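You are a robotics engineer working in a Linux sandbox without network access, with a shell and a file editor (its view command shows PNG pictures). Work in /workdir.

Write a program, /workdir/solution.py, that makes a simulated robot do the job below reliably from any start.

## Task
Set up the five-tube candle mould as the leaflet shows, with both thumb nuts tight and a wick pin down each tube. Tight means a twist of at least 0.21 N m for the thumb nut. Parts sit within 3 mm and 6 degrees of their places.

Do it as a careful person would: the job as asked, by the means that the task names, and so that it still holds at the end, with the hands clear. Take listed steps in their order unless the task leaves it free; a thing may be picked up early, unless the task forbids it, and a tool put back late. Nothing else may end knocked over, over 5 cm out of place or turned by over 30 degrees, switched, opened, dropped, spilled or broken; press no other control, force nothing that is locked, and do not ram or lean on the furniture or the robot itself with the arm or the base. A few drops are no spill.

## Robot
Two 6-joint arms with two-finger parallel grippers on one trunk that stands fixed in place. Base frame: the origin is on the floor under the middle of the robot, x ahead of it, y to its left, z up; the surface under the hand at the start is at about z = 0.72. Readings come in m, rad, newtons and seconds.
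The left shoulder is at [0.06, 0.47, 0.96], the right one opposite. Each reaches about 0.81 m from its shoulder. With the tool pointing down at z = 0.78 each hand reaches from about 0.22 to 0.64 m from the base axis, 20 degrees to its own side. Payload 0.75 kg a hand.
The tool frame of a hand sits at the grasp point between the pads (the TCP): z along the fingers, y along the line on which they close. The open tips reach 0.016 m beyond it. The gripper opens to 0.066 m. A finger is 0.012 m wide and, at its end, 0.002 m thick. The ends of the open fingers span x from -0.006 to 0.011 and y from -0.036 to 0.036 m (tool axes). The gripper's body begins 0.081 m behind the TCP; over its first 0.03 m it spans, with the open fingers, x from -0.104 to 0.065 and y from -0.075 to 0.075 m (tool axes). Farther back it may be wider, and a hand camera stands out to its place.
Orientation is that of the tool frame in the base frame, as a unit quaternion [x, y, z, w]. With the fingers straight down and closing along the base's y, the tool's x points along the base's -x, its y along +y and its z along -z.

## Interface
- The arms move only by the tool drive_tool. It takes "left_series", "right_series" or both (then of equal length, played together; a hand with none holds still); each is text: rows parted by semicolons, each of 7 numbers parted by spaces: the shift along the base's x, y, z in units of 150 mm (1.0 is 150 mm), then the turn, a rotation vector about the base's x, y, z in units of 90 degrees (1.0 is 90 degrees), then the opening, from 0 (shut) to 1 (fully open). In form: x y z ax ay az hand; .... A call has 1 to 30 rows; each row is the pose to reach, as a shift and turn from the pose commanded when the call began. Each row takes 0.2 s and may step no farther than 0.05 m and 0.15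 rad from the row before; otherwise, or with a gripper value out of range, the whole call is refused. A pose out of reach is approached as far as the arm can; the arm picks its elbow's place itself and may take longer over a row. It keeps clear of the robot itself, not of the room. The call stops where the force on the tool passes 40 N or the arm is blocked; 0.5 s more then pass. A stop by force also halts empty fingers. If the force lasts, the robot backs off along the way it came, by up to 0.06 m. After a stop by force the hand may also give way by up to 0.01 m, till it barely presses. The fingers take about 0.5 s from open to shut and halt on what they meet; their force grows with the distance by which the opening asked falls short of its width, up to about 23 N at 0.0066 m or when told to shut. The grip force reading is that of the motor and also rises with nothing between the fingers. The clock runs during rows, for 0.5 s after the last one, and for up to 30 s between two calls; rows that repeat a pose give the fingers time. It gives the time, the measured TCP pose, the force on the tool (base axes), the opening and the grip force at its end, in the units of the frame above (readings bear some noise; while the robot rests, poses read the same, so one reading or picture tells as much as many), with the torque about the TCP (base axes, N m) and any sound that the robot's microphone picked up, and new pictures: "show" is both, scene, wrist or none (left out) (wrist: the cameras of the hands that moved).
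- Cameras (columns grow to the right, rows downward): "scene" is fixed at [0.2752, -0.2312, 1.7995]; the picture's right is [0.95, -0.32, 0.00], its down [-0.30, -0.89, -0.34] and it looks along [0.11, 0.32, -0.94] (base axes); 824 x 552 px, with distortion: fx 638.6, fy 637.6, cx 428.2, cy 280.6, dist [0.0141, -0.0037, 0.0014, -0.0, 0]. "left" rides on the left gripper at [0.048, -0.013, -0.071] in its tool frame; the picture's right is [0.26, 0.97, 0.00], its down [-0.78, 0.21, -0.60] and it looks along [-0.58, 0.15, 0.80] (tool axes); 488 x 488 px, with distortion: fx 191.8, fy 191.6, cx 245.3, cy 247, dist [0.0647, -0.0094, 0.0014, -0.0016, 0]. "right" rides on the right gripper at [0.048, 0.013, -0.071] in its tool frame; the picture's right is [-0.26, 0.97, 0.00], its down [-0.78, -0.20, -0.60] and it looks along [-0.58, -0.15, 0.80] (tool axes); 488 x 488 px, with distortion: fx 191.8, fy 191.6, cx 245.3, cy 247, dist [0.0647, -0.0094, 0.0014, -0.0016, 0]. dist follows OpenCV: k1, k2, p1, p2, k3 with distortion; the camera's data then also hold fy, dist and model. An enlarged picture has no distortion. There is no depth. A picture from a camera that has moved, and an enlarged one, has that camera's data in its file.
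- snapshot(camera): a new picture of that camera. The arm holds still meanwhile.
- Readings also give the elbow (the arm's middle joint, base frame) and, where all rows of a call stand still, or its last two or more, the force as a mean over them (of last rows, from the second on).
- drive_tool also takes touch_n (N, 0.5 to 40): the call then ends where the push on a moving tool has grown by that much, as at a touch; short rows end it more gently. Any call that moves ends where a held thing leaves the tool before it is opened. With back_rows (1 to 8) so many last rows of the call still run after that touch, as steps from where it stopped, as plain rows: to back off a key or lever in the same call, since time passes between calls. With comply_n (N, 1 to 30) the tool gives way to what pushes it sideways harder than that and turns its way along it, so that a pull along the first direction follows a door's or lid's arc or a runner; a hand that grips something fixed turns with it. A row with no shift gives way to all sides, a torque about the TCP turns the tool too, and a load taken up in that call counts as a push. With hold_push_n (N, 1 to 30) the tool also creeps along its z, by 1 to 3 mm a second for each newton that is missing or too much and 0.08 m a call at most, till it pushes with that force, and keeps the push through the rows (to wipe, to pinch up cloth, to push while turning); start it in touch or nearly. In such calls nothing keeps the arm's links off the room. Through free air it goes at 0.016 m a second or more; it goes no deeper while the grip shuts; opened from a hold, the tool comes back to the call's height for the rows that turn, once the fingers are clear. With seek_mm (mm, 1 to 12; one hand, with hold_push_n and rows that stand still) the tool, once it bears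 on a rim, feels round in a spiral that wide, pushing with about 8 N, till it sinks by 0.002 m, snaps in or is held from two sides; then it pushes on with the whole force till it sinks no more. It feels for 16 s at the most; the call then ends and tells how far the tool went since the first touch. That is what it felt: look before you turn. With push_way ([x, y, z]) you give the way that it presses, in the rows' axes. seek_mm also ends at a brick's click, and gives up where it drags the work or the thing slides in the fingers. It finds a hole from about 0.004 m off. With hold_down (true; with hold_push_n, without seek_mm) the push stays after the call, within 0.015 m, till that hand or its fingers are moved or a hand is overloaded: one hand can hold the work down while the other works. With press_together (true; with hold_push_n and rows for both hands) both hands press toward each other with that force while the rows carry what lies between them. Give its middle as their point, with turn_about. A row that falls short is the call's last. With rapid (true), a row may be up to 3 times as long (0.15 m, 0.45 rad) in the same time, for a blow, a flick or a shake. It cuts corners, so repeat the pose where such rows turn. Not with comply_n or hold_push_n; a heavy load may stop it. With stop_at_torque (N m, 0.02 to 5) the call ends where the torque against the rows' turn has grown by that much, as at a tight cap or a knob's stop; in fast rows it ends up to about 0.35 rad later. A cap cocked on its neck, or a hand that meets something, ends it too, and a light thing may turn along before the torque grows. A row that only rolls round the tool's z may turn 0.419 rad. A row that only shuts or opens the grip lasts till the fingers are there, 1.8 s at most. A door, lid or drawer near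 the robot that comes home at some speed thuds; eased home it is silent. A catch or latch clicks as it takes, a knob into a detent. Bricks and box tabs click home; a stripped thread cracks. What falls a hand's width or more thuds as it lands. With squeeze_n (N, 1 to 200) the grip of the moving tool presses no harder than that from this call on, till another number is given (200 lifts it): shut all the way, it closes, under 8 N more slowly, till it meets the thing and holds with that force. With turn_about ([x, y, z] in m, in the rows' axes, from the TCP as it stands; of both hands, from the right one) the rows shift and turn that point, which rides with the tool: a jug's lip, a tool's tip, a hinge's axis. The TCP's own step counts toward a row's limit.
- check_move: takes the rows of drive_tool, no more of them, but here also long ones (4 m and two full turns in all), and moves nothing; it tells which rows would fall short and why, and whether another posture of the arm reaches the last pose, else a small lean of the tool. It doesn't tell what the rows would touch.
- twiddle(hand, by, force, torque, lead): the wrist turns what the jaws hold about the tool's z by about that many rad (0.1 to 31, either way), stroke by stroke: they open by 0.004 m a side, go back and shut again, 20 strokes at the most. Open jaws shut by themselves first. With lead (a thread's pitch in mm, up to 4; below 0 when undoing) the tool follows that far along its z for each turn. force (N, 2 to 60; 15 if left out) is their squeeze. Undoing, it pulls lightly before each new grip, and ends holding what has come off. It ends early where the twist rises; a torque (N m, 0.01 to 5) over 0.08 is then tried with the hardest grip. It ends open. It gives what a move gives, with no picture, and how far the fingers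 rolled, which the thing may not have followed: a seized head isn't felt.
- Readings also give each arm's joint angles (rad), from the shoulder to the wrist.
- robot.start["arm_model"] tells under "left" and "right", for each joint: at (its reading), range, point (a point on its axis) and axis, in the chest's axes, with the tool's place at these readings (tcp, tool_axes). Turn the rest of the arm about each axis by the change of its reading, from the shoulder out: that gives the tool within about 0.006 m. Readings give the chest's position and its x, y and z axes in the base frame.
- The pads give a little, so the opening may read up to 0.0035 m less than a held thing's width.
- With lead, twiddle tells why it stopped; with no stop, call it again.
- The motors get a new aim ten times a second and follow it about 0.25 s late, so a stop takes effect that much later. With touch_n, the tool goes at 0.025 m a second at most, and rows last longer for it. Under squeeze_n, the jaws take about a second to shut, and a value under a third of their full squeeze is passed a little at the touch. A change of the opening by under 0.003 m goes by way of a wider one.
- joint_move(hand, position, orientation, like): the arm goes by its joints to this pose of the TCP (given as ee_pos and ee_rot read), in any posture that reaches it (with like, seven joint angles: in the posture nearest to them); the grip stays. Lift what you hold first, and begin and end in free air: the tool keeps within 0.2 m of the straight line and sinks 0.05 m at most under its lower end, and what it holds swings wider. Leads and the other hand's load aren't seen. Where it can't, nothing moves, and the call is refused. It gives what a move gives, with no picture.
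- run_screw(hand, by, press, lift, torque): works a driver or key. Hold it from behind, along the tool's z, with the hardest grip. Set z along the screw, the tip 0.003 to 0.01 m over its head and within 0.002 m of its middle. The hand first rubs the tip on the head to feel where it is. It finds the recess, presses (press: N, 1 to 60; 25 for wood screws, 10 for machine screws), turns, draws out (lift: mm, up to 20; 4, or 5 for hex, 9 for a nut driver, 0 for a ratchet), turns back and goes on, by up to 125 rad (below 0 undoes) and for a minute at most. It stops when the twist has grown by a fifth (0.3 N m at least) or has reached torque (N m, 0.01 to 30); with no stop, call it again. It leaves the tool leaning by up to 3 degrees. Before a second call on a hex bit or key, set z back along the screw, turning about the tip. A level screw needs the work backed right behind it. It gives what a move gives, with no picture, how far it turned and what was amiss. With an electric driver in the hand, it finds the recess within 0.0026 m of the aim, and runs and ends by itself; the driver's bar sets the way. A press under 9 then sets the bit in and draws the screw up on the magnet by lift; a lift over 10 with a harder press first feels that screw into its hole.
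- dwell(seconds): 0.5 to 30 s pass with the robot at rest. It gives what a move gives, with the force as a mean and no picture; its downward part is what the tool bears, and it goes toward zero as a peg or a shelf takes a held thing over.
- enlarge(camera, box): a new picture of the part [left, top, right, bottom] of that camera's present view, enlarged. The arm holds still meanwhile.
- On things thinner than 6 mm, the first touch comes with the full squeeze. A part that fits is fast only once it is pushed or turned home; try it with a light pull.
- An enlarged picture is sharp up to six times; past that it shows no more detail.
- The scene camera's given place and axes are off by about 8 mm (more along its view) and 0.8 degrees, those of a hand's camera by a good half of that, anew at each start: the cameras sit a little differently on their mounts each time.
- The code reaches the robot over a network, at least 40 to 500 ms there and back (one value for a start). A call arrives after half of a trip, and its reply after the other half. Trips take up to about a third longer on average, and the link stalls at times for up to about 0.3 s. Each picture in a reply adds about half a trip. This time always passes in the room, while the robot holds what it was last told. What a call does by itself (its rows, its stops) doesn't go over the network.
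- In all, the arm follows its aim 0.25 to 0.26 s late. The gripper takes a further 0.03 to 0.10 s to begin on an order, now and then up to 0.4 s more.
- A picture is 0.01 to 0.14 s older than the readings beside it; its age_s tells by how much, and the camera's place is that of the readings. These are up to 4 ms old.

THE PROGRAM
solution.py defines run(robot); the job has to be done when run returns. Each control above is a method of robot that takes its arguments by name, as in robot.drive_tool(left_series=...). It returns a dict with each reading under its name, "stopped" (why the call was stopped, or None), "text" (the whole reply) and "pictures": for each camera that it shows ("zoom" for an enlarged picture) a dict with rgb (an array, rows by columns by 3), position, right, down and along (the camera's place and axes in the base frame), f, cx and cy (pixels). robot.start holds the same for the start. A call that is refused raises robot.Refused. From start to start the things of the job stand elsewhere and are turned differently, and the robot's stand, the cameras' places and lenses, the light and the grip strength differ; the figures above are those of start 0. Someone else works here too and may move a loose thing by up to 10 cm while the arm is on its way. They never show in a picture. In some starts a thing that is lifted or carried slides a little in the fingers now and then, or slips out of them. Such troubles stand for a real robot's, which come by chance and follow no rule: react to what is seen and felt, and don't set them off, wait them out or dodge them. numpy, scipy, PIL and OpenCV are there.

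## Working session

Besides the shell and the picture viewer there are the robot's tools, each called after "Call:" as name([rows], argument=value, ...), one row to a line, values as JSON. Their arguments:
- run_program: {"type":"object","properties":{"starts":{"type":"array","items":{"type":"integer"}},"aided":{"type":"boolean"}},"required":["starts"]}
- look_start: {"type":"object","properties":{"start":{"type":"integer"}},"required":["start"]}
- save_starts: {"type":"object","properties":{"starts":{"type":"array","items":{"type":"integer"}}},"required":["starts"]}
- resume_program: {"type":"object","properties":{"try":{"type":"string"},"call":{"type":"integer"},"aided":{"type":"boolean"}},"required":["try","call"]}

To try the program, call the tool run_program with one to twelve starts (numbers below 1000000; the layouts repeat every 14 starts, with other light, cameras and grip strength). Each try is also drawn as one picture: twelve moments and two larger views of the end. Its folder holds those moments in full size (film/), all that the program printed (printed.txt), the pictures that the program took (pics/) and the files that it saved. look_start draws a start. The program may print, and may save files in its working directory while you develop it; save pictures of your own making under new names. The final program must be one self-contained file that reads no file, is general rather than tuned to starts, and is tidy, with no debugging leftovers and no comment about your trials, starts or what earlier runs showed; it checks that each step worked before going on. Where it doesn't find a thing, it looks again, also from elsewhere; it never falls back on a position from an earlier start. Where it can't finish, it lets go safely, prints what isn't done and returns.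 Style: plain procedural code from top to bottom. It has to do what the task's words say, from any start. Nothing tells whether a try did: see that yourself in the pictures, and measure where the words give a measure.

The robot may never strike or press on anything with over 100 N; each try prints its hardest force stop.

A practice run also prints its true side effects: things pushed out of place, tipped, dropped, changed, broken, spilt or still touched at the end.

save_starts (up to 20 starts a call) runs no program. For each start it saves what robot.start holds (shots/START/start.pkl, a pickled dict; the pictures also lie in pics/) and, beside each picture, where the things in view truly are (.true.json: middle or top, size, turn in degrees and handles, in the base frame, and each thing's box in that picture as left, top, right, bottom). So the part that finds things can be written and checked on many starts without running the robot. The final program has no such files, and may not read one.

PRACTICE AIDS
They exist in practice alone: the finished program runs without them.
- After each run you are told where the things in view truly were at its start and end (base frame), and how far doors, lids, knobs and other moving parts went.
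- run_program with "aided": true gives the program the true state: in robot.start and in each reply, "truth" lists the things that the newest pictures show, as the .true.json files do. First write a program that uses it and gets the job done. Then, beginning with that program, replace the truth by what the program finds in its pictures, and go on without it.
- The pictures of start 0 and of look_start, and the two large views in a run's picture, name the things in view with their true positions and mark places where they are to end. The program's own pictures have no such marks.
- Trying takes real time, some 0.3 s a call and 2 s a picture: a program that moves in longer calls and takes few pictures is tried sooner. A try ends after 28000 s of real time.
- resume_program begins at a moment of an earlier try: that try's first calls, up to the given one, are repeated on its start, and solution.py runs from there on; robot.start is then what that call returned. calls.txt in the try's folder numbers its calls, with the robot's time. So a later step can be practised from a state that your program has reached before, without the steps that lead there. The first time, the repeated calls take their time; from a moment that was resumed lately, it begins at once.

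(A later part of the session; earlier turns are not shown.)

```bash
cd /workdir && cat src/50_find.py src/60_calibrate.py
```

```text
# ---------------------------------------------------------------- finding things on the table

COUNT = {"base": 1, "trough": 1, "bar": 1, "rack": 1, "block": 1, "cup": 4, "seal": 5, "nut": 2, "tube": 5, "pin": 5}

# Range of hue (degrees) and of saturation by which a kind of thing is known.
COLOURS = {"base": (170, 300, 0.0, 0.6), "trough": (80, 175, 0.07, 1), "bar": (255, 335, 0.05, 1),
           "rack": (10, 70, 0.0, 1), "block": (10, 70, 0.0, 1), "cup": (0, 45, 0.0, 1), "seal": (335, 375, 0.4, 1),
           "pin": (195, 250, 0.2, 1), "nut": (34, 75, 0.0, 1), "tube": (0, 360, 0.0, 0.3)}

# The ways a thing can rest, upright first: its pose over a point of the table, the height of its clearest
# edges and, where it has fallen over, how far along and how high over that point it can be picked up.
LYING, ON_SIDE, UPSIDE_DOWN = turn("y", 90 * DEG), turn("x", 90 * DEG), turn("x", 180 * DEG)
RESTS = {kind: [(np.eye(4), height, [])] for kind, height in (
    ("base", 16), ("trough", 22), ("bar", 22), ("rack", 20), ("block", 50), ("cup", 35), ("seal", 30), ("nut", 14),
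    ("tube", 80))}
RESTS["pin"] = [(shift(z=4), 126, []), (shift(-62, 0, 1) @ turn("y", 87 * DEG), 8, [(x, 6) for x in (-20, -5, 10, 25)])]
RESTS["tube"] += [(shift(-40, 0, 12) @ LYING, 12, [(-32, 12), (-20, 12)])]
RESTS["seal"] += [(shift(-14, 0, 13) @ LYING, 13, [(-10, 13)]), (shift(z=30) @ UPSIDE_DOWN, 29, [(0, 27)])]
RESTS["nut"] += [(shift(-9, 0, 13.8) @ LYING, 14, [(0, 14)]), (shift(z=14) @ UPSIDE_DOWN, 12, [(0, 8)])]
RESTS["trough"] += [(shift(z=22) @ UPSIDE_DOWN, 21, [(x, 15) for x in (-45, -20, 20, 45)])]
RESTS["bar"] += [(shift(0, 18, 9) @ ON_SIDE, 15, [(x, z) for x in range(-80, 81, 20) for z in (9, 14)]),
                 (shift(z=22) @ UPSIDE_DOWN, 8, [(x, 7) for x in range(-80, 81, 20)])]


def colour_mask(rgb, kind):
    low, high, pale, strong = COLOURS[kind]
    hue, saturation, value = cv2.split(cv2.cvtColor(rgb.astype("f4") / 255, cv2.COLOR_RGB2HSV))
    tinted = ((hue - low) % 360 <= high - low) & (saturation >= pale) & (saturation <= strong) & (value > 0.02)
    washed_out = (value > 0.93) & (saturation < 0.1) & (kind in ("bar", "nut", "rack", "block"))
    return tinted | washed_out | (value < 0.6) & (saturation < 0.1) & (value > 0.02) & (kind == "base")


def top_view(pic, z, step):
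    """The picture laid onto a level plane (rows along x, columns along y), and the points of its pixels."""
    (x0, y0), (x1, y1) = pic.get("area", ((130, -600), (880, 680)))
    x, y = np.meshgrid(np.arange(x0, x1, step), np.arange(y0, y1, step), indexing="ij")
    points = np.dstack([x, y, np.full(x.shape, z)])
    pixel = norm(points[len(x) // 2].mean(0) - pic["pose"][:3, 3]) / pic["f"]
    smooth = cv2.GaussianBlur(pic["rgb"], (0, 0), max(0.3, 0.35 * step / pixel))
    return cv2.remap(smooth, project(pic, points).astype("f4"), None, cv2.INTER_LINEAR), points


def template(kind, T, eye, step):
    """Kernels for the edge directions and the coloured area of a thing, as seen on the level plane through the origin."""
    form, local_eye = SHAPES[kind], apply(inv(T), eye)
    flatten = np.vstack([np.eye(2), -eye[:2] / eye[2]])
    edges = outline(form, local_eye)
    if lean_of(T) > 1:
        edges = edges[~hidden(edges[:, :3], local_eye, form["solids"], -0.15)]
        edges = edges[np.unique(apply(T, edges[:, :3]) @ flatten // 2, axis=0, return_index=True)[1]]
    else:
        edges = edges[np.abs(apply(T, edges[:, :3])[:, 2] - 4.25) < 9.75]
    cells = (apply(T, edges[:, :3]) @ flatten / step).round().astype("i4")
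    half = np.abs(cells).max() + 1
    cells += half
    angles = 2 * np.arctan2(*(edges[:, 3:] @ T[:3, :3].T @ flatten).T[::-1])
    kernel = np.zeros((3, 2 * half + 1, 2 * half + 1), "f4")
    np.add.at(kernel[0], tuple(cells.T), np.cos(angles) / len(cells))
    np.add.at(kernel[1], tuple(cells.T), -np.sin(angles) / len(cells))
    coloured = edges[:, 2] > (100 if kind == "pin" else -1)
    cv2.fillConvexPoly(kernel[2], cv2.convexHull(cells[coloured, ::-1].copy()), 1)
    return kernel


def candidates(pic, kind, known, n, way=0):
    """The n likeliest poses of a thing that rests in the given way, by edges that no known thing explains."""
    rest, height, _ = RESTS[kind][way]
    z, lying = WORLD["table"] + height, abs(rest[2, 2]) < 0.5
    step = 2.5 if COUNT[kind] == 1 else 1.5 if lying else 1.0
    view, points = top_view(pic, z, step)
    field = edge_directions(view, 0.7)
    for thing in known:
        edges = visible_edges(pic, SHAPES[thing["kind"]], thing["pose"])
        ends = np.stack([apply(thing["pose"], edges[:, :3] + s * edges[:, 3:]) for s in (-2, 2)], 1)
        cells = (onto_plane(pic, project(pic, ends), z) - points[0, 0])[..., 1::-1] / step
        cv2.polylines(field, list(cells.round().astype("i4")), False, (0, 0), 2)
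    eye = pic["pose"][:3, 3] - points.mean((0, 1)) if way else np.array([0.01, 0.01, 1000.0])
    if lying or kind in ("rack", "block"):
        yaws = np.arange(0, 360, 4)
    else:
        yaws = np.arange(0, 180, 2) if COUNT[kind] == 1 else [0]
    colour = colour_mask(view, kind).astype("f4")
    best, best_yaw = np.full(colour.shape, -1, "f4"), np.zeros(colour.shape)
    for yaw in np.multiply(yaws, DEG):
        kernel = template(kind, shift(z=-height) @ turn("z", yaw) @ rest, eye, step)
        share = cv2.filter2D(colour, -1, kernel[2] / kernel[2].sum())
        votes = sum(cv2.filter2D(field[..., i], -1, kernel[i]) for i in (0, 1)) * np.minimum(0.3 + 1.4 * share, 1)
        best_yaw[votes > best] = yaw
        best = np.maximum(best, votes)
    on_table = (points[..., 0] > STAND_EDGE[0] - 12) & (points[..., 0] < LEAFLET_X + (0 if way else 140))
    peaks = np.argwhere((best == maximum_filter(best, 15)) & (best > 0.25) & on_table)
    peaks = sorted(map(tuple, peaks), key=lambda p: -best[p])[:n]
    return [shift(*points[p][:2], WORLD["table"]) @ turn("z", best_yaw[p]) @ rest for p in peaks]


def of_kind(kind):
    return [t for t in THINGS if t["kind"] == kind]


def loose(kind=None):
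    return [t for t in THINGS if t["slot"] is None and kind in (None, t["kind"])]


def forget(thing):
    THINGS[:] = besides(thing)
    WORLD["lost"].append(thing)


def besides(thing):
    return [t for t in THINGS if t is not thing]


def base_pose():
    return of_kind("base")[0]["pose"]


def mould_shape():
    return merged([(t["kind"], t["seat"]) for t in THINGS if t["slot"] is not None])


def set_base(pose):
    for thing in THINGS:
        if thing["slot"] is not None:
            thing["pose"] = pose @ thing["seat"]


def middle_of(kind, pose):
    points = points_of(kind, pose)
    return (points.min(0) + points.max(0)) / 2


def impossible(kind, pose):
    """Whether a thing at this pose would reach into a known one, be a drawing in the leaflet, or a pin on its tip."""
    if kind in PARTS and pose[0, 3] > LEAFLET_X + 70 and abs(pose[1, 3]) < 260:
        return True
    if kind == "pin":
        return lean_of(pose) < 0.5 and any(norm((t["pose"] - pose)[:2, 3]) > 75 for t in of_kind("block"))
    points = points_of(kind, pose)
    points = np.vstack([points, (points + points.mean(0)) / 2])
    for other in THINGS:
        if lean_of(pose) > 1 or {kind, other["kind"]} not in ({"tube", "rack"}, {"block", "pin"}):
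            local = apply(inv(other["pose"]), points + 3 * UP)
            if any(((local @ s[:, :3].T + s[:, 3]).max(1) < -2).sum() > 3 for s in SHAPES[other["kind"]]["solids"]):
                return True
    return False


def rest_doubt(thing, across, up, pitch=2.0):
    """How far the pose of a resting thing may be off; pitch is for the length of a fallen one."""
    kind = thing["kind"]
    rest, height, _ = RESTS[kind][thing["rest"]]
    spin = 8 if kind == "nut" else 1.5
    if thing["rest"]:
        roll = 0.3 if COUNT[kind] > 1 and abs(rest[2, 2]) < 0.5 else 2.0
        return spread(across, across, 2.5 * up, roll, pitch, spin + 0.5, inv(rest))
    lean = 2.0 if kind == "pin" else 0.4
    return spread(across, across, up, lean, lean, spin, shift(z=height * 0.85))


def seat_fit(pic, kind, slot, others):
    """The best fit of a part in its seat or on its way down there."""
    doubt = spread(1, 1, 1.5, 1.5, 1.5, 8 if kind == "nut" else 0.5, shift(z=PARTS[kind]["hold"]))
    heights = np.arange(0, min(PARTS[kind]["depth"] + THREAD, 40), 4)
    return max((fit([pic], SHAPES[kind], shift(z=height) @ slot_pose(kind, slot), doubt, others, 12) for height in heights),
               key=lambda found: found["score"])


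def search(pic, kind, thorough):
    """Where things of a kind may be that aren't known yet, best first; a thorough search also tries fallen and seated ones."""
    hits = []
    for way in range(len(RESTS[kind]) if thorough else 1):
        for pose in candidates(pic, kind, THINGS, 4 if thorough else COUNT[kind] + 7, way):
            thing = {"kind": kind, "pose": pose, "rest": way, "slot": None}
            found = fit([pic], SHAPES[kind], pose, rest_doubt(thing, 2, 1 if way else 2.5), THINGS, 8)
            if way and kind in ("pin", "bar", "trough") and found["score"] < 0.6:
                leaning = fit([pic], SHAPES[kind], pose, rest_doubt(thing, 9, 9, 12), THINGS, 100)
                found = leaning if leaning["score"] > found["score"] + 0.1 else found
            if not impossible(kind, found["pose"]):
                hits.append(dict(thing, **found))
    for slot in open_slots(kind) if thorough else ():
        hits.append(dict(seat_fit(pic, kind, slot, THINGS), kind=kind, rest=0, slot=None))
    hits = [hit for hit in hits if hit["count"] > max(24, (0.12 if hit["rest"] else 0.25) * len(SHAPES[kind]["edges"]))]
    return sorted(hits, key=lambda hit: -hit["score"])


def least_score(thing):
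    """The score from which a fit shows that a thing is there; lying down, the bright parts mirror the table."""
    return 0.38 if thing["rest"] and thing["kind"] in ("pin", "tube") else 0.48


def in_plain_view(pic, thing):
    form, pose = SHAPES[thing["kind"]], thing["pose"]
    return (in_frame(pic, project(pic, points_of(thing["kind"], pose))).all()
            and len(visible_edges(pic, form, pose, besides(thing))) > 0.4 * len(form["edges"]))


def take_stock(pic):
    """Check the loose things that the picture should show, and search it for those that are missing.

    A part that has been lost may have fallen over, so only a hand's camera is trusted to find it again.
    """
    for thing in loose():
        if in_plain_view(pic, thing) and all(ARM[hand]["held"] is not thing for hand in HANDS):
            found = fit([pic], SHAPES[thing["kind"]], thing["pose"], rest_doubt(thing, 2.5, 1.5), besides(thing), 8)
            thing["pose"] = found["pose"]
            if found["score"] < least_score(thing) - 0.15 * ("tool" in pic):
                forget(thing)
    for kind, count in COUNT.items():
        close = "tool" in pic and kind in PARTS
        if len(of_kind(kind)) < count and (close or not any(t["kind"] == kind in PARTS for t in WORLD["lost"])):
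            for hit in search(pic, kind, close):
                apart = [norm(middle_of(kind, hit["pose"]) - middle_of(kind, t["pose"])) for t in of_kind(kind)]
                if hit["score"] > least_score(hit) and len(apart) < count and min(apart, default=99) > 20:
                    THINGS.append(hit)


def find_mould(pic):
    form, pose = mould_shape(), base_pose()
    doubt = spread(4, 4, 0.3, 0.05, 0.05, 1.5)
    fits = [fit([pic], form, pose, doubt, loose())]
    if fits[0]["score"] < 0.4:
        for T in candidates(pic, "base", loose(), 4):
            fits.append(fit([pic], form, T @ turn("z", np.pi * round(yaw_of(inv(T) @ pose) / np.pi)), doubt, loose()))
    found = max(fits, key=lambda f: f["score"])
    if found["score"] >= 0.4:
        set_base(upright(found["pose"]))


def table_points():
    x, y = np.meshgrid(np.arange(190, 780, 15), np.arange(-480, 570, 15))
    return np.c_[x.ravel(), y.ravel(), np.full(x.size, WORLD["table"] + 20)]


def overview():
    for hand in HANDS:
        park(hand)
        if ARM[hand]["held"]:
            ARM[hand]["held"]["pose"] = tool_pose(hand) @ ARM[hand]["held"]["in_hand"]
    WORLD["overview"] = mosaic("scene", table_points(), 3)
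    return WORLD["overview"]


def nearest_hand(pose):
    return min(HANDS, key=lambda hand: norm(pose[:2, 3] - ARM[hand]["shoulder"][:2]))


def hover(hand, place):
    """Bring the hand's camera high over a place on the table."""
    outward = np.arctan2(*(place[:2] - ARM[hand]["shoulder"][:2])[::-1])
    tools = shift(*place[:2], WORLD["table"]) @ turn("z", outward) @ turn("y", np.arange(0, -60, -5) * DEG) @ DOWN
    tools = raised(tools @ shift(40, 0, -270), FULL_GAP)
    park(HANDS[hand == "left"])
    rise(hand)
    ARM[hand]["gap"] = FULL_GAP
    travel(hand, tools[np.minimum(joint_room(hand, inverse(hand, tools)), 0.1).argmax()])


def look_closer(place, reach=170):
    """Take stock of the table round a place with the camera of the nearer hand."""
    hand = nearest_hand(shift(*place))
    hover(hand, place)
    take_stock(dict(look_at(hand, place, reach), area=(place[:2] - 1.5 * reach, place[:2] + 1.5 * reach)))


def missing():
    return [kind for kind in PARTS if len(of_kind(kind)) < COUNT[kind]]


def survey():
    """Find out how things stand; what the scene camera misses or only suspects is sought with the hands' cameras."""
    pic = overview()
    find_mould(pic)
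    take_stock(pic)
    if any(ARM[hand]["held"] for hand in HANDS):
        return
    suspects = [hit for kind in missing() for hit in search(pic, kind, True)[:3] if hit["score"] > 0.25]
    mistaken = [middle_of(t["kind"], t["pose"]) for t in WORLD["lost"] if t["rest"]]
    suspects.sort(key=lambda hit: sum(norm(middle_of(hit["kind"], hit["pose"]) - place) < 40 for place in mistaken))
    suspects += [t for t in WORLD["lost"] if t["kind"] in missing()][-2:] + of_kind("base")
    places = [(middle_of(t["kind"], t["pose"]), 45 + np.ptp(SHAPES[t["kind"]]["edges"], axis=0).max() / 2) for t in suspects]
    grid = [np.array([x, y, WORLD["table"]]) for x in (300, 470, 640) for y in (-380, -130, 130, 380)]
    for place, reach in places + [(p, 170) for p in sorted(grid, key=lambda p: norm(p - places[0][0]))]:
        if missing():
            look_closer(place, reach)


# ---------------------------------------------------------------- calibrating on the mould base
# The unknowns are the base's place and turn, and for each arm six joint offsets and the camera's seat.

ARM_SPREAD = np.r_[np.array([1.2, 0.5, 0.8, 3, 0.8, 3]) * DEG, 5, 5, 5, np.full(3, 0.35 * DEG)]


def calibration_views(hand, base, n):
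    """Joint angles, well above the table, from which the hand's camera sees the base in the most varied ways."""
    q = np.random.default_rng(0).uniform(JOINT_LOW + 0.1, JOINT_HIGH - 0.1, (150000, 6))
    tool = forward(hand, q)
    seen = (inv(tool @ ARM[hand]["mount"]) @ base @ [0, 0, 30, 1])[:, :3]
    height = lowest(tool, FULL_GAP)
    usable = ((height > CLEAR_HEIGHT + 25) & (height < 300) & (tool[:, 0, 3] > 210) & (tool[:, 0, 3] < 580)
              & (np.abs(tool[:, 1, 3]) < 480) & (tool[:, 2, 2] < -0.72)
              & (np.abs(seen[:, 0]) < 0.4 * seen[:, 2]) & (np.abs(seen[:, 1] + 0.35 * seen[:, 2]) < 0.22 * seen[:, 2]))
    chosen = np.flatnonzero(usable)[:400]
    gains = []
    for i in chosen:
        J = adjoint(inv(base) @ tool[i]) @ np.c_[jacobian(hand, q[i]), np.eye(6)] * ARM_SPREAD
        J = np.c_[J, np.eye(6)[:, [0, 1, 2, 5]] * [10, 10, 10, 0.02]] * np.array([1, 1, 1, 150, 150, 150])[:, None]
        gains.append(J.T @ J * (800 / norm(seen[i])) ** 2)
    known, views = np.eye(16), []
    for _ in range(min(n, len(gains))):
        best = np.linalg.slogdet(known + gains)[1].argmax()
        known = known + gains[best]
        gains[best] = gains[best] * 0
        views.append(q[chosen[best]])
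    return sorted(views, key=lambda view: view[5])


def solve_calibration(sightings, base):
    """Set the arms' calibration from sightings of the base and the fingertips, and give the base's pose."""
    scale = np.r_[15, 15, 8, 2 * DEG, ARM_SPREAD, ARM_SPREAD]
    terms = []
    for hand, what, pic, found in sightings:
        in_camera = inv(pic["pose"]) @ found["pose"]
        cov = inv(found["info"] + 1e-6 * np.eye(6)) + spread(0.25, 0.25, 0.25, 0.06, 0.06, 0.06, inv(in_camera))
        terms.append((hand, what, pic["read"], in_camera, inv(np.linalg.cholesky(cov))))

    def adopt(x):
        x = x * scale
        for hand, part in zip(HANDS, (x[4:16], x[16:])):
            ARM[hand].update(offset=part[:6], remount=to_pose(part[6:]))
        return base @ shift(*x[:3]) @ turn("z", x[3])

    def misfit(x):
        pose, rows = adopt(x), [x]
        for hand, what, read, in_camera, weight in terms:
            arm = ARM[hand]
            camera = inv(pose) @ hand_camera(hand, read) if what == "base" else arm["mount"] @ arm["remount"]
            miss = weight @ to_vector(camera @ in_camera)
            rows.append(miss / (1 + miss @ miss / 40) ** 0.25)
        return np.concatenate(rows)

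    return adopt(least_squares(misfit, np.zeros(len(scale)), method="lm", ftol=1e-4).x)


def calibrate():
    """Find the base, then learn from views of it where the hands and the three cameras truly are."""
    pic = overview()
    guesses = candidates(pic, "base", [], 4)
    fits = [fit([pic], SHAPES["base"], T, spread(5, 5, 12, 1, 1, 1.5)) for T in guesses]
    if not fits or max(f["score"] for f in fits) < 0.45:
        raise Trouble("the mould base is not in sight")
    best = np.argmax([f["score"] for f in fits])
    first = base = guesses[best]
    sightings = []
    for hand in HANDS:
        ARM[hand]["gap"], good = 50.0, 0
        for q in calibration_views(hand, base, 7):
            travel(hand, forward(hand, q))
            pic = look_at(hand, points_of("base", base), 40 if good < 2 else 20)
            doubt = spread(10, 10, 10, 3, 3, 3, inv(base) @ pic["pose"]) * (1 if good < 2 else 0.4)
            found = fit([pic], SHAPES["base"], base, doubt, draws=60)
            if found["score"] > 0.42:
                sightings.append((hand, "base", pic, found))
                good += 1
            if sum(s[:2] == (hand, "tips") for s in sightings) < 3:
                tips = fingertips(finger_gap(hand))
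                pic = dict(look_at(hand, apply(tool_pose(hand), tips["edges"][:, :3]), 5), screens=[])
                found = fit([pic], tips, pic["tool"], spread(5, 5, 5, 0.4, 0.4, 0.4), draws=40)
                if found["score"] > 0.55:
                    sightings.append((hand, "tips", pic, found))
            base = solve_calibration(sightings, first)
        park(hand)
        if good < 4:
            raise Trouble("the %s hand's camera can't make out the mould base" % hand)
    pic = look_at("scene", points_of("base", base), 40)
    found = fit([pic], SHAPES["base"], base, spread(12, 12, 12, 1, 1, 1), draws=60)
    before, after = (onto_plane(pic, project(pic, points_of("base", f["pose"])), base[2, 3]) for f in (fits[best], found))
    if np.median(norm(after - before, axis=1)) > 2:
        raise Trouble("the mould base has been moved")
    WORLD["table"] = base[2, 3]
    WORLD["scene"] = base @ inv(found["pose"]) @ WORLD["scene"]
    THINGS.append({"kind": "base", "pose": base, "slot": 0, "seat": np.eye(4)})
```

```bash
cd /workdir && cat tools/dev.py build.sh tools/ed.py tools/lg.sh tools/sm.sh exp/e6.py; ls; ls runs | tail -20
```

```text
# ================================================================ DEV ONLY
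import time, pickle, traceback, os
np.set_printoptions(precision=2, suppress=True, linewidth=220)
cv2.setNumThreads(1)
DEV = dict(n=0, calls=0, log=None, last=None, depth=0)
_print = print
def log(*a):
    DEV['log'].write('%4d %6.1f ' % (DEV['calls'], WORLD.get('readings', {}).get('t', 0)) + '  ' * DEV['depth'] + ' '.join(str(x) for x in a) + '\n'); DEV['log'].flush()
def print(*a):
    log('PRINT', *a); _print(*(str(x)[:100] for x in a))
def v6(T): return to_vector(T) * [1, 1, 1, 57.3, 57.3, 57.3]
def brief(x):
    if isinstance(x, dict) and 'kind' in x: return '%s@%s' % (x['kind'], x['pose'][:3, 3].round(0))
    if isinstance(x, np.ndarray) and x.shape == (4, 4): return '%s/%.0f' % (x[:3, 3].round(1), min(lean_of(x), np.pi - lean_of(x)) / DEG)
    if isinstance(x, dict): return '{%s}' % ' '.join('%s=%s' % (k, brief(v)) for k, v in x.items() if k in ('cost', 'hand', 'spot', 'score'))
    if isinstance(x, float): return '%.2f' % x
    if isinstance(x, (list, tuple, np.ndarray)) and len(x) > 6: return '[%d]' % len(x)
    if isinstance(x, (list, tuple)): return '(%s)' % ' '.join(map(brief, x))
    return str(x)
def traced(name):
    f = globals().get(name)
    if f is None: return
    def g(*a, **k):
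        log('>' + name, *map(brief, a)); DEV['depth'] += 1
        try: r = f(*a, **k)
        finally: DEV['depth'] -= 1
        if r is not None: log('<' + name, brief(r))
        return r
    globals()[name] = g
_call = call
def call(control, **k):
    r = _call(control, **k); DEV['calls'] += 1
    if control == 'snapshot' and r.get('truth'): DEV['truth'] = r['truth']
    if control in ('drive_tool', 'twiddle', 'dwell'):
        h = k.get('hand') or ('left' if 'left_series' in k else 'right' if 'right_series' in k else DEV.get('h', 'left')); DEV['h'] = h
        A, T = aimed_pose(h), tool_pose(h)
        snd = [l for l in r['text'].replace('. ', '\n').split('\n') if any(w in l.lower() for w in ('sound', 'click', 'thud', 'crack', 'heard'))]
        log('  .', control[:2], h[0], T[:3, 3].round(1), 'e', (T - A)[:3, 3].round(1), v6(T @ inv(A))[3:].round(1), 'F', np.array(r[h + '_contact_force']).round(0), 'Mz', r[h + '_moment'][2], 'g %.1f' % finger_gap(h), 'f %.0f' % r[h + '_finger_force'], r['stopped'] or '', *snd)
    return r
_fit = fit
def fit(pics, form, prior, cov, others=(), draws=24):
    r = _fit(pics, form, prior, cov, others, draws); pic = pics[0]
    if pic['rgb'].shape[1] < 900 and r['count'] > 11:
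        DEV['n'] += 1; z = 1.5
        im = cv2.resize(pic['rgb'][..., ::-1], None, fx=z, fy=z, interpolation=cv2.INTER_CUBIC)
        for u in project(pic, apply(r['pose'], visible_edges(pic, form, r['pose'], others)[:, :3])):
            cv2.circle(im, tuple(int(v) for v in np.round(((u + .5) * z - .5) * 16)), 12, (0, 255, 255), -1, cv2.LINE_AA, 4)
        cv2.putText(im, '%d %.2f' % (DEV['n'], r['score']), (4, 26), 0, .9, (255, 0, 255), 2)
        cv2.imwrite('f%03d.jpg' % DEV['n'], im, [1, 85])
        pickle.dump(dict(pic={k: v for k, v in pic.items() if k != 'smooth'}, form=form, prior=prior, cov=cov, others=list(others), draws=draws, result=r), DEV['fits'])
        log('  fit f%03d score %.2f n %d d' % (DEV['n'], r['score'], r['count']), v6(inv(prior) @ r['pose']).round(1))
    return r
for _n in 'calibrate survey take set_in set_down sight_seat line_up lower let_go sight_held sight_mould plan_halt screw_down lay_ready park check_seat push_home plan_strokes put_down look_closer drag_out make_room in_the_way find_mould stand_up plan_pass locate take_over pass_over lower_pin'.split(): traced(_n)
_fit_one = fit_one
def fit_one(*a):
    pickle.dump(dict(ARM=ARM, THINGS=THINGS, WORLD={k: v for k, v in WORLD.items() if k not in ('robot', 'readings', 'overview')}), open('state%04d.pkl' % DEV['calls'], 'wb'))
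    log('STEP', *a)
    return _fit_one(*a)
_take_stock = take_stock
def take_stock(pic, *a):
    before = {id(t) for t in THINGS}; keep = list(THINGS); _take_stock(pic, *a)
    log('STOCK gone', *[brief(t) for t in keep if id(t) not in map(id, THINGS)], 'new', *[brief(t) + '/%.0f' % (lean_of(t['pose']) / DEG) for t in THINGS if id(t) not in before and len(before) > 1], 'missing', missing())
    if pic['rgb'].shape[1] > 900:
        cv2.imwrite('o%04d.jpg' % DEV['calls'], pic['rgb'][..., ::-1], [1, 92])
        pickle.dump(({k: v for k, v in pic.items() if k != 'smooth'}, keep, WORLD['table']), open('o%04d.pkl' % DEV['calls'], 'wb'))
        log('SET', *['%s%.2f/%d' % (t['kind'][:2], f['score'], f['count']) for t in THINGS if t['slot'] is not None for f in [_fit([pic], SHAPES[t['kind']], t['pose'], spread(1, 1, .5, .3, .3, 8 if t['kind'] == 'nut' else .3), besides(t), 6)]])
_run = run
def run(robot):
    DEV.update(log=open('log.txt', 'w'), fits=open('fits.pkl', 'wb'), n=0, calls=0, depth=0); t0 = time.time()
    try: globals().get('main', _run)(robot)
    except Exception: log(traceback.format_exc()); _print(traceback.format_exc()[-400:])
    for h in HANDS: log('CAL', h, ARM[h]['offset'] / DEG, v6(ARM[h]['remount']))
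    for t in THINGS: log('THING', t['kind'], t['slot'], v6(t['pose']).round(1), v6(t['seat']).round(1) if t['slot'] is not None else '')
    call('snapshot', camera='scene')
    for u in DEV.get('truth', ()): log('TRUE', u['name'], u.get('centre'), u.get('yaw'), u.get('tilt'))
    _print('real %.0f cpu %.0f sim %.0f' % (time.time() - t0, time.process_time(), WORLD['readings']['t'])); DEV['fits'].close()
def restore(robot, run, n):
    st = pickle.load(open('/workdir/runs/%s/state%04d.pkl' % (run, n), 'rb'))
    ARM.update(st['ARM']); THINGS[:] = st['THINGS']; WORLD.update(st['WORLD']); WORLD.update(robot=robot, readings=dict(robot.start))
    if 'lenses' not in st: st['lenses'] = {c: robot.snapshot(camera=c)['pictures'][c] for c in ('scene', 'left', 'right')}; DEV['calls'] += 3
    robot.start['pictures'] = st['lenses']
    for h in HANDS: take_bearings(h)
def load_fit(run, n):
    f = open('/workdir/runs/%s/fits.pkl' % run, 'rb')
    for i in range(n): d = pickle.load(f)
    return d
#!/bin/bash
cd /workdir
if [ "$1" = dev ]; then shift; cat src/*.py tools/dev.py "$@" > solution.py; else cat src/*.py > solution.py; fi
python3 -m py_compile solution.py && wc -l solution.py
def sub(f,a,b):
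    f='/workdir/src/'+f; s=open(f).read(); assert a in s,(f,a); open(f,'w').write(s.replace(a,b))
def block(f,start,end,new):
    f='/workdir/src/'+f; s=open(f).read(); a=s.index(start); b=s.index(end,a+1) if end else len(s); open(f,'w').write(s[:a]+new+s[b:])
#!/bin/bash
# lg.sh run [from to]: log without moves, or with moves for a range of calls
f=/workdir/runs/$1/log.txt
if [ -n "$2" ]; then awk -v a=$2 -v b=$3 '$1>=a && $1<=b' $f | sed 's/  */ /g' | cut -c1-170; else grep -v '  \. \|>park\|>sight\|>line_up\|>lower\|>let_go' $f | sed 's/  */ /g' | cut -c1-130; fi
#!/bin/bash
for d in /workdir/runs/$1*; do echo -n "== $(basename $d): "; grep "STEP\|<lower\|PRINT\|>set_down" $d/log.txt | awk '{if($3=="STEP")printf "| %s %s:",$1,$4; else if($3=="<lower") printf " %.1f",$4; else if($3=="PRINT") printf " !"; else printf " (down)"}'; echo; done
def main(robot):
    restore(robot,'013_start7',505); hand='right'; slot=-120
    d=load_fit('013_start7',117); thing=min(loose('nut'),key=lambda t:-norm(t['pose'][:2,3]-[654,-294]))
    thing['in_hand']=inv(d['pic']['tool'])@d['result']['pose']; ARM[hand].update(held=thing,gap=0,parked=False,slack=np.array([0,1,1,0,-1,0.]))
    set_base(upright(load_fit('013_start7',116)['result']['pose']))
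    let_go(hand); thing.update(slot=slot,seat=inv(base_pose())@thing['pose'])
    survey()
    for i in range(3): fit_one('pin')
__pycache__
build.sh
exp
pics
runs
shots
solution.py
src
start0
tools
v
020_start44
020_start46
020_start48
020_start49
020_start51
021_start52
021_start53
021_start54
021_start55
021_start56
021_start57
021_start58
021_start59
021_start60
021_start61
021_start62
021_start63
022_start52
022_start55
022_start56
```

```bash
cd /workdir && tools/sm.sh 021 | cut -c1-520; tools/lg.sh 021_start61 | awk '$1>=500 && $1<=720' | head -90
```

```text
== 021_start52: | 61 seal: -0.2| 88 seal: -1.1| 124 seal: -1.6| 154 seal: -0.5| 189 seal: -0.3 (down) 0.6| 256 tube: -0.1| 287 tube: -0.4| 321 tube: -0.8| 351 tube: -0.6| 387 tube: -0.9| 431 trough: 0.7| 482 bar: -0.4| 528 nut: 5.8 6.0 5.7 ! (down) 1.5| 612 nut: 6.1 5.6 5.4 ! (down) 2.1| 703 nut: 0.9| 910 nut: 6.3 1.1| 1161 pin: -16.4 -1.1 (down)| 1213 pin: -10.1 -0.6 (down)| 1267 pin: -12.9 -0.5 (down)| 1316 pin: -18.6 -0.8 (down)| 1367 pin: -13.8 -1.2 (down) !
== 021_start53: | 62 seal: -0.8| 94 seal: 7.0 5.4 -1.9| 168 seal: -1.2| 202 seal: 0.5| 234 seal: 1.2| 285 tube: -0.1| 316 tube: 0.8| 348 tube: 1.0| 383 tube: 0.9| 413 tube: ! (down) -0.8| 467 tube: -0.5| 508 trough: 32.0 !| 557 trough: ! ! ! ! ! ! ! (down) ! (down) ! (down) ! (down) ! (down) ! (down) ! !
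== 021_start54: | 61 seal: -1.1| 96 seal: -1.2| 129 seal: -1.0| 162 seal: -0.3| 197 seal: -0.5 (down) -0.9 (down) 0.6| 297 tube: -0.7| 331 tube: -0.3| 359 tube: -0.2| 396 tube: -0.8| 427 tube: -0.6| 470 trough: 1.0| 520 bar: !| 549 bar: 1.5| 597 nut: 1.5| 813 nut: 2.2 2.5 2.4 ! (down) 2.3| 905 nut: 0.4| 1135 pin: -17.9 -0.7 (down)| 1189 pin: -14.2 -0.6 (down)| 1244 pin: -13.8 5.9 4.5 1.1 (down)| 1331 pin: -16.9 -0.1 (down)| 1379 pin: -10.9 -0.2 (down)| 1429 pin: -10.1 1.4 (down) !
== 021_start55: | 61 seal: -0.7| 91 seal: -1.0| 124 seal: -0.0| 157 seal: -0.8| 185 seal: -0.4 (down) -0.0| 251 tube: -0.6| 283 tube: -0.3| 311 tube: 0.0| 339 tube: 0.4| 373 tube: -0.3| 419 trough: 0.2| 468 bar: 0.1| 521 nut: -0.1| 713 nut: 0.2 !| 761 nut: !| 780 nut: !| 925 nut: !| 981 nut:| 1061 pin: -10.2 0.0 (down)| 1117 pin: -10.5 -1.0 (down)| 1167 pin: -15.9 -1.9 (down)| 1218 pin: -13.4 0.3 (down)| 1273 pin: -11.6 0.9 (down)| 1331 pin: -13.3 -1.5 (down)| 1384 pin: -18.9 -0.7 (down) !
== 021_start56: | 58 seal: -0.7| 87 seal: !| 104 seal: -0.5| 137 seal: 2.8 0.1| 183 seal: -0.8| 216 seal: -0.6 (down) 2.1 (down) 3.1| 319 tube: -0.5| 349 tube: ! (down) 1.3 (down) 1.9 (down) -0.4| 514 tube: 12.3 1.1| 566 tube: 0.8| 597 tube: -0.1| 634 tube: (down) 0.0| 658 tube: -0.0| 703 trough: -0.5| 753 bar: 0.1| 805 nut: 0.5| 991 nut: 6.5 0.7| 1313 pin: 1.9 4.7 0.7 (down)| 1396 pin: -14.9 -2.2 (down)| 1447 pin: -17.0 -1.0 (down)| 1500 pin: ! -13.3 4.0 2.7 (down)| 1596 pin: -16.2 -0.1 (down)| 1650 pin: -10.2 0.0
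== 021_start57: | 61 seal: -0.4| 88 seal: -0.1| 118 seal: -0.6| 151 seal: 0.1| 180 seal: 0.9 (down) 0.8| 250 tube: 0.1| 281 tube: 0.2| 315 tube: -0.1| 351 tube: 1.9| 386 tube: 0.1| 427 trough: 1.0| 474 bar: -0.1| 521 nut: 0.5| 728 nut: 5.8 -0.2| 991 pin: -15.7 0.1 (down)| 1038 pin: -13.7 -0.8 (down)| 1085 pin: -8.3 -0.4 (down)| 1133 pin: -14.4 -2.0 (down)| 1185 pin: -13.3 -1.4 (down) !
== 021_start58: | 59 seal: -0.5| 89 seal: -0.8| 117 seal: -0.7| 151 seal: 0.4| 179 seal: -0.6| 222 tube: -1.6| 255 tube: -0.5| 285 tube: -0.8| 317 tube: -0.1| 345 tube: -0.5| 389 trough: 0.4| 435 bar: -0.3| 484 nut: -9.6 !| 669 nut:| 708 nut: 1.0| 937 pin: -16.8 4.1 1.0 (down)| 1010 pin: -15.3 -0.9 (down)| 1060 pin: -2.8 5.7 5.1 1.6 (down)| 1167 pin: -11.7 0.1 (down)| 1220 pin: -13.8 0.9 (down) !| 1290 pin: -11.0 -0.2 (down)| 1342 pin: -6.0 4.8 0.2 (down)| 1423 pin: -11.1 -0.8 (down)| 1474 pin: -16.4 6.2 0.9 (down)
== 021_start59: | 54 seal: -0.2| 83 seal: 0.3| 121 seal: -0.3| 153 seal: 0.1| 184 seal: -1.1 (down) -0.7| 253 tube: -1.5| 282 tube: -0.8| 313 tube: 0.2| 353 tube: 0.6| 390 tube: 0.1| 433 trough: 1.4| 485 bar: 0.8| 530 nut: 0.3| 719 nut: 1.8| 946 pin: -9.1 -0.1 (down)| 995 pin: -12.4 -0.1 (down)| 1042 pin: -12.9 -1.2 (down)| 1093 pin: -10.9 -2.7 (down)| 1145 pin: -8.8 -2.2 (down) !
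== 021_start60: | 63 seal: -1.1| 90 seal: -0.9| 124 seal: -0.8| 156 seal: -0.1| 184 seal: -0.7 (down) -2.0| 251 tube: -0.3| 279 tube: -0.4| 316 tube: -0.6| 355 tube: -0.1| 391 tube: -0.9| 439 trough: 0.7| 488 bar: -0.1| 534 nut: !| 562 nut: 1.6| 828 nut: !| 860 nut: 1.6| 1061 pin: -5.1 -0.8 (down)| 1120 pin: -14.8 1.6 (down)| 1170 pin: -21.4 0.7 (down)| 1221 pin: -9.6 -0.9 (down)| 1269 pin: -12.9 0.6 (down) !
== 021_start61: | 63 seal: 1.6| 101 seal: 0.8| 134 seal: -0.5| 165 seal: (down) 0.3| 188 seal: -0.2| 220 seal: (down) 0.8| 244 seal: 0.9 !| 304 tube: -0.1| 334 tube: -0.0| 365 tube: -0.1| 400 tube: -0.4| 430 tube: -0.6| 477 trough: 0.9| 527 bar: ! (down) ! (down) ! (down) 20.6| 599 bar: ! (down) 0.9| 664 bar: 1.0| 712 nut: 4.7 -1.1| 948 nut: 0.1| 1006 nut: 0.8| 1230 pin: -13.2 -1.3 (down)| 1277 pin: -16.9 -1.3 (down)| 1324 pin: -10.2 0.4 (down)| 1372 pin: -9.5 -1.1 (down)| 1419 pin: -11.1 -1.7 (down) !
== 021_start62: | 60 seal: -0.7| 92 seal: -0.2| 125 seal: -1.1| 158 seal: !| 176 seal: 0.3| 210 seal: -0.2 (down) -0.8| 281 tube: -0.4| 309 tube: -0.3| 338 tube: -0.2| 375 tube: -0.6| 407 tube: -0.4| 448 trough: -0.1| 496 bar: 0.2| 544 nut: 1.0| 723 nut: 5.8 0.5| 965 pin: !| 992 pin: -16.8 1.6 (down)| 1041 pin: -10.4 -1.3 (down)| 1090 pin: -18.6 3.9 (down) !| 1165 pin: !| 1190 pin: -14.8 0.6 (down)| 1242 pin: -14.6 0.6 (down)| 1300 pin: -14.3 5.8 4.6 2.4 (down)| 1381 pin: -11.8 ! -9.3 ! -0.9| 1475 pin: -17.4 -0.8 (
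== 021_start63: | 60 seal: -0.6| 91 seal: -0.8| 126 seal: 0.1| 168 seal: -0.1| 201 seal: -0.5 (down) -2.2| 274 tube: -0.2| 304 tube: 11.2 0.3| 351 tube: 0.4| 389 tube: 0.8| 424 tube: -0.4| 465 trough: 0.6| 520 bar: -0.4| 564 nut: -0.1| 766 nut: 0.3| 972 pin: -13.2 1.4 (down)| 1019 pin: -8.9 1.4 (down)| 1065 pin: -14.9 -0.1 (down)| 1113 pin: -13.0 0.5 (down)| 1159 pin: -16.5 0.7 (down) !
 510 973.2 <lower 0.87
 514 979.9 >check_seat left trough@[338. -93. 823.] 0
 515 979.9 fit f112 score 0.71 n 266 d [-0.4 -0.7 -0.2 0.2 -0.9 0.3]
 515 979.9 >survey
 527 985.8 >find_mould {}
 527 985.8 STOCK gone new missing []
 527 985.8 SET ba0.67/224 tr0.67/405 se0.00/0 se0.00/0 se0.00/0 se0.00/0 se0.00/0 tu0.00/0 tu0.00/0 tu0.00/0 tu0.00/0 tu0.00/0
 527 985.8 STEP bar
 527 985.8 >plan_halt bar@[706. 61. 720.] [337.3 -92.8 831.6]/0
 527 985.8 <plan_halt {cost=47.21 hand=left spot=[430. 100. 719.]/0}
 527 985.8 >take left bar@[706. 61. 720.] [684.7 141.5 746.4]/46
 530 1011.6 fit f113 score 0.69 n 261 d [ 0.3 0.1 1.4 0. -0.1 0.2]
 532 1013.8 fit f114 score 0.65 n 332 d [ 0.1 0. -0.1 -0.1 0.1 -0. ]
 541 1024.5 fit f115 score 0.24 n 64 d [-0.1 -2.3 -2.6 0.1 -1.7 1.7]
 541 1024.5 fit f116 score 0.26 n 65 d [-2.1 -5.7 -8.2 2.1 -4.9 4.6]
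 541 1024.5 PRINT Setback: the bar can't be made out in the fingers
 541 1024.5 >survey
 553 1033.2 >find_mould {}
 553 1033.2 STOCK gone new missing []
 553 1033.2 SET ba0.67/224 tr0.66/404 se0.00/0 se0.00/0 se0.00/0 se0.00/0 se0.00/0 tu0.00/0 tu0.00/0 tu0.00/0 tu0.00/0 tu0.00/0
 553 1033.2 >put_down left
 553 1033.2 >set_down left [430. 105. 719.]/0
 555 1044.5 fit f117 score 0.18 n 66 d [ 0.1 0.8 0.6 0.1 0.8 -0.9]
 555 1044.5 fit f118 score 0.23 n 63 d [-4.6 -2.6 3.8 -1.3 3. 1.8]
 555 1044.5 PRINT Setback: the bar can't be made out in the fingers
 555 1044.5 >survey
 566 1049.7 >find_mould {}
 566 1049.7 STOCK gone new missing []
 566 1049.7 SET ba0.67/224 tr0.67/405 se0.00/0 se0.00/0 se0.00/0 se0.00/0 se0.00/0 tu0.00/0 tu0.00/0 tu0.00/0 tu0.00/0 tu0.00/0
 566 1049.7 >put_down left
 566 1049.7 >set_down left [425. 105. 719.]/0
 568 1060.9 fit f119 score 0.20 n 67 d [-0.1 -1.1 -1.1 -0. -0.7 0.8]
 568 1060.9 fit f120 score 0.20 n 66 d [-3.8 -4.1 0.3 -2.6 0.9 2.7]
 568 1060.9 PRINT Setback: the bar can't be made out in the fingers
 568 1060.9 >survey
 579 1066.0 >find_mould {}
 579 1066.0 STOCK gone new missing []
 579 1066.0 SET ba0.67/224 tr0.67/405 se0.00/0 se0.00/0 se0.00/0 se0.00/0 se0.00/0 tu0.00/0 tu0.00/0 tu0.00/0 tu0.00/0 tu0.00/0
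 579 1066.0 >put_down left
 579 1066.0 >set_down left [425. 105. 719.]/0
 581 1077.4 fit f121 score 0.26 n 61 d [ 0.4 -3.9 -4.3 -0.3 -3.9 3.4]
 581 1077.4 fit f122 score 0.40 n 70 d [ 11.7 0.3 -13.5 6.3 -11.7 2. ]
 595 1104.7 <lower 20.58
 599 1111.8 STEP bar
 599 1111.8 >take left bar@[427. 120. 740.] [427.1 122.3 768.4]/23
 603 1121.5 fit f123 score 0.16 n 219 d [ 1.2 -7.1 -0.2 -0. -0.1 0.9]
 603 1121.5 PRINT Setback: the bar is not where it was
 603 1121.5 >survey
 615 1128.4 >find_mould {}
 615 1128.4 STOCK gone new missing ['bar']
 615 1128.4 SET ba0.67/224 tr0.66/404 se0.00/0 se0.00/0 se0.00/0 se0.00/0 se0.00/0 tu0.00/0 tu0.00/0 tu0.00/0 tu0.00/0 tu0.00/0
 615 1128.4 >look_closer [447.49 144.2 729.4 ] 177.00
 617 1149.9 fit f124 score 0.48 n 338 d [-1.4 -0.3 -3.2 0.1 -0.1 -0.5]
 617 1149.9 fit f125 score 0.57 n 147 d [ 0.8 0. -2.7 0.2 -0.5 0.5]
 617 1149.9 fit f126 score 0.58 n 148 d [ 1.7 -17.5 -3. 0.4 -0.5 -1.2]
 617 1149.9 fit f127 score 0.66 n 180 d [-4.4 -0. -1.8 0.3 -0.5 0.5]
 617 1149.9 STOCK gone new bar@[446. 144. 743.]/179 missing []
 617 1149.9 >stand_up bar@[446. 144. 743.]
 617 1149.9 >locate bar@[446. 144. 743.]
 619 1155.7 fit f128 score 0.64 n 195 d [-0.9 -0.9 2.6 2.3 -0.6 -0.2]
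 621 1158.5 fit f129 score 0.61 n 199 d [-0.1 1.4 -1.1 -1.4 0.7 0.1]
 621 1158.5 >plan_pass bar@[447. 145. 741.]
 621 1158.5 <plan_pass {cost=13.27 hand=right spot=[ 320. -305. 719.]/0}
 621 1158.5 >take left bar@[447. 145. 741.] [391.2 169.8 738.8]/24
 624 1165.4 fit f130 score 0.72 n 131 d [-1.1 0.1 0.3 -1.1 -0.2 0.2]
 626 1167.6 fit f131 score 0.66 n 133 d [-0.1 -0.4 -0.6 -1.2 0.4 -0. ]
 631 1174.8 fit f132 score 0.49 n 91 d [ 0.1 -0.2 -0.7 -0.6 -0.8 0.3]
 631 1174.8 >pass_over bar@[448. 144. 764.] {cost=13.27 hand=right spot=[ 320. -305. 719.]/0}
 638 1197.9 fit f133 score 0.46 n 102 d [ 0. -0.1 0.3 -0.9 0.4 0. ]
 638 1197.9 >take_over right bar@[ 454. -45. 1087.] [-18. 0. 28.2]/28
 640 1201.5 fit f134 score 0.69 n 138 d [ 1.9 -1.6 -0.2 0.4 0.5 -0.3]
 642 1203.7 fit f135 score 0.68 n 124 d [-0.2 0.5 -0.1 0.3 0.4 0.1]
 653 1226.3 fit f136 score 0.63 n 77 d [ 0.4 0.2 -0.1 0.2 0.3 0.3]
 653 1226.3 >set_down right [ 320. -305. 719.]/0
 656 1236.4 fit f137 score 0.72 n 90 d [ 0.1 0.2 0. 0.4 -0.3 -0.2]
 661 1245.4 <lower 0.91
 664 1250.1 STEP bar
 664 1250.1 >take right bar@[ 320. -304. 720.] [ 322.6 -306.6 746.6]/1
 669 1264.0 fit f138 score 0.72 n 237 d [ 0.6 -0.1 0.2 -0.1 -0.6 0.1]
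 671 1266.2 fit f139 score 0.71 n 225 d [-0.3 0. -0.1 -0.1 -0.1 0. ]
 677 1274.6 fit f140 score 0.64 n 91 d [ 0.1 0. -0. 0.1 -0.2 -0. ]
 677 1274.6 >set_in right 0
 680 1280.6 fit f141 score 0.67 n 92 d [ 0.1 -0.1 0.1 0. 0. -0.1]
 682 1283.3 fit f142 score 0.48 n 417 d [ 0.5 -0.2 0.5 0. 0.2 -0. ]
 684 1286.1 fit f143 score 0.68 n 96 d [ 0. 0. -0. 0. -0.1 0. ]
 696 1304.8 <lower 0.99
 699 1309.2 >check_seat right bar@[338. -92. 833.] 0
 700 1309.2 fit f144 score 0.75 n 166 d [ 0.6 -0.5 0.5 -0. -0.5 0.2]
 700 1309.2 >survey
 712 1317.6 >find_mould {}
```

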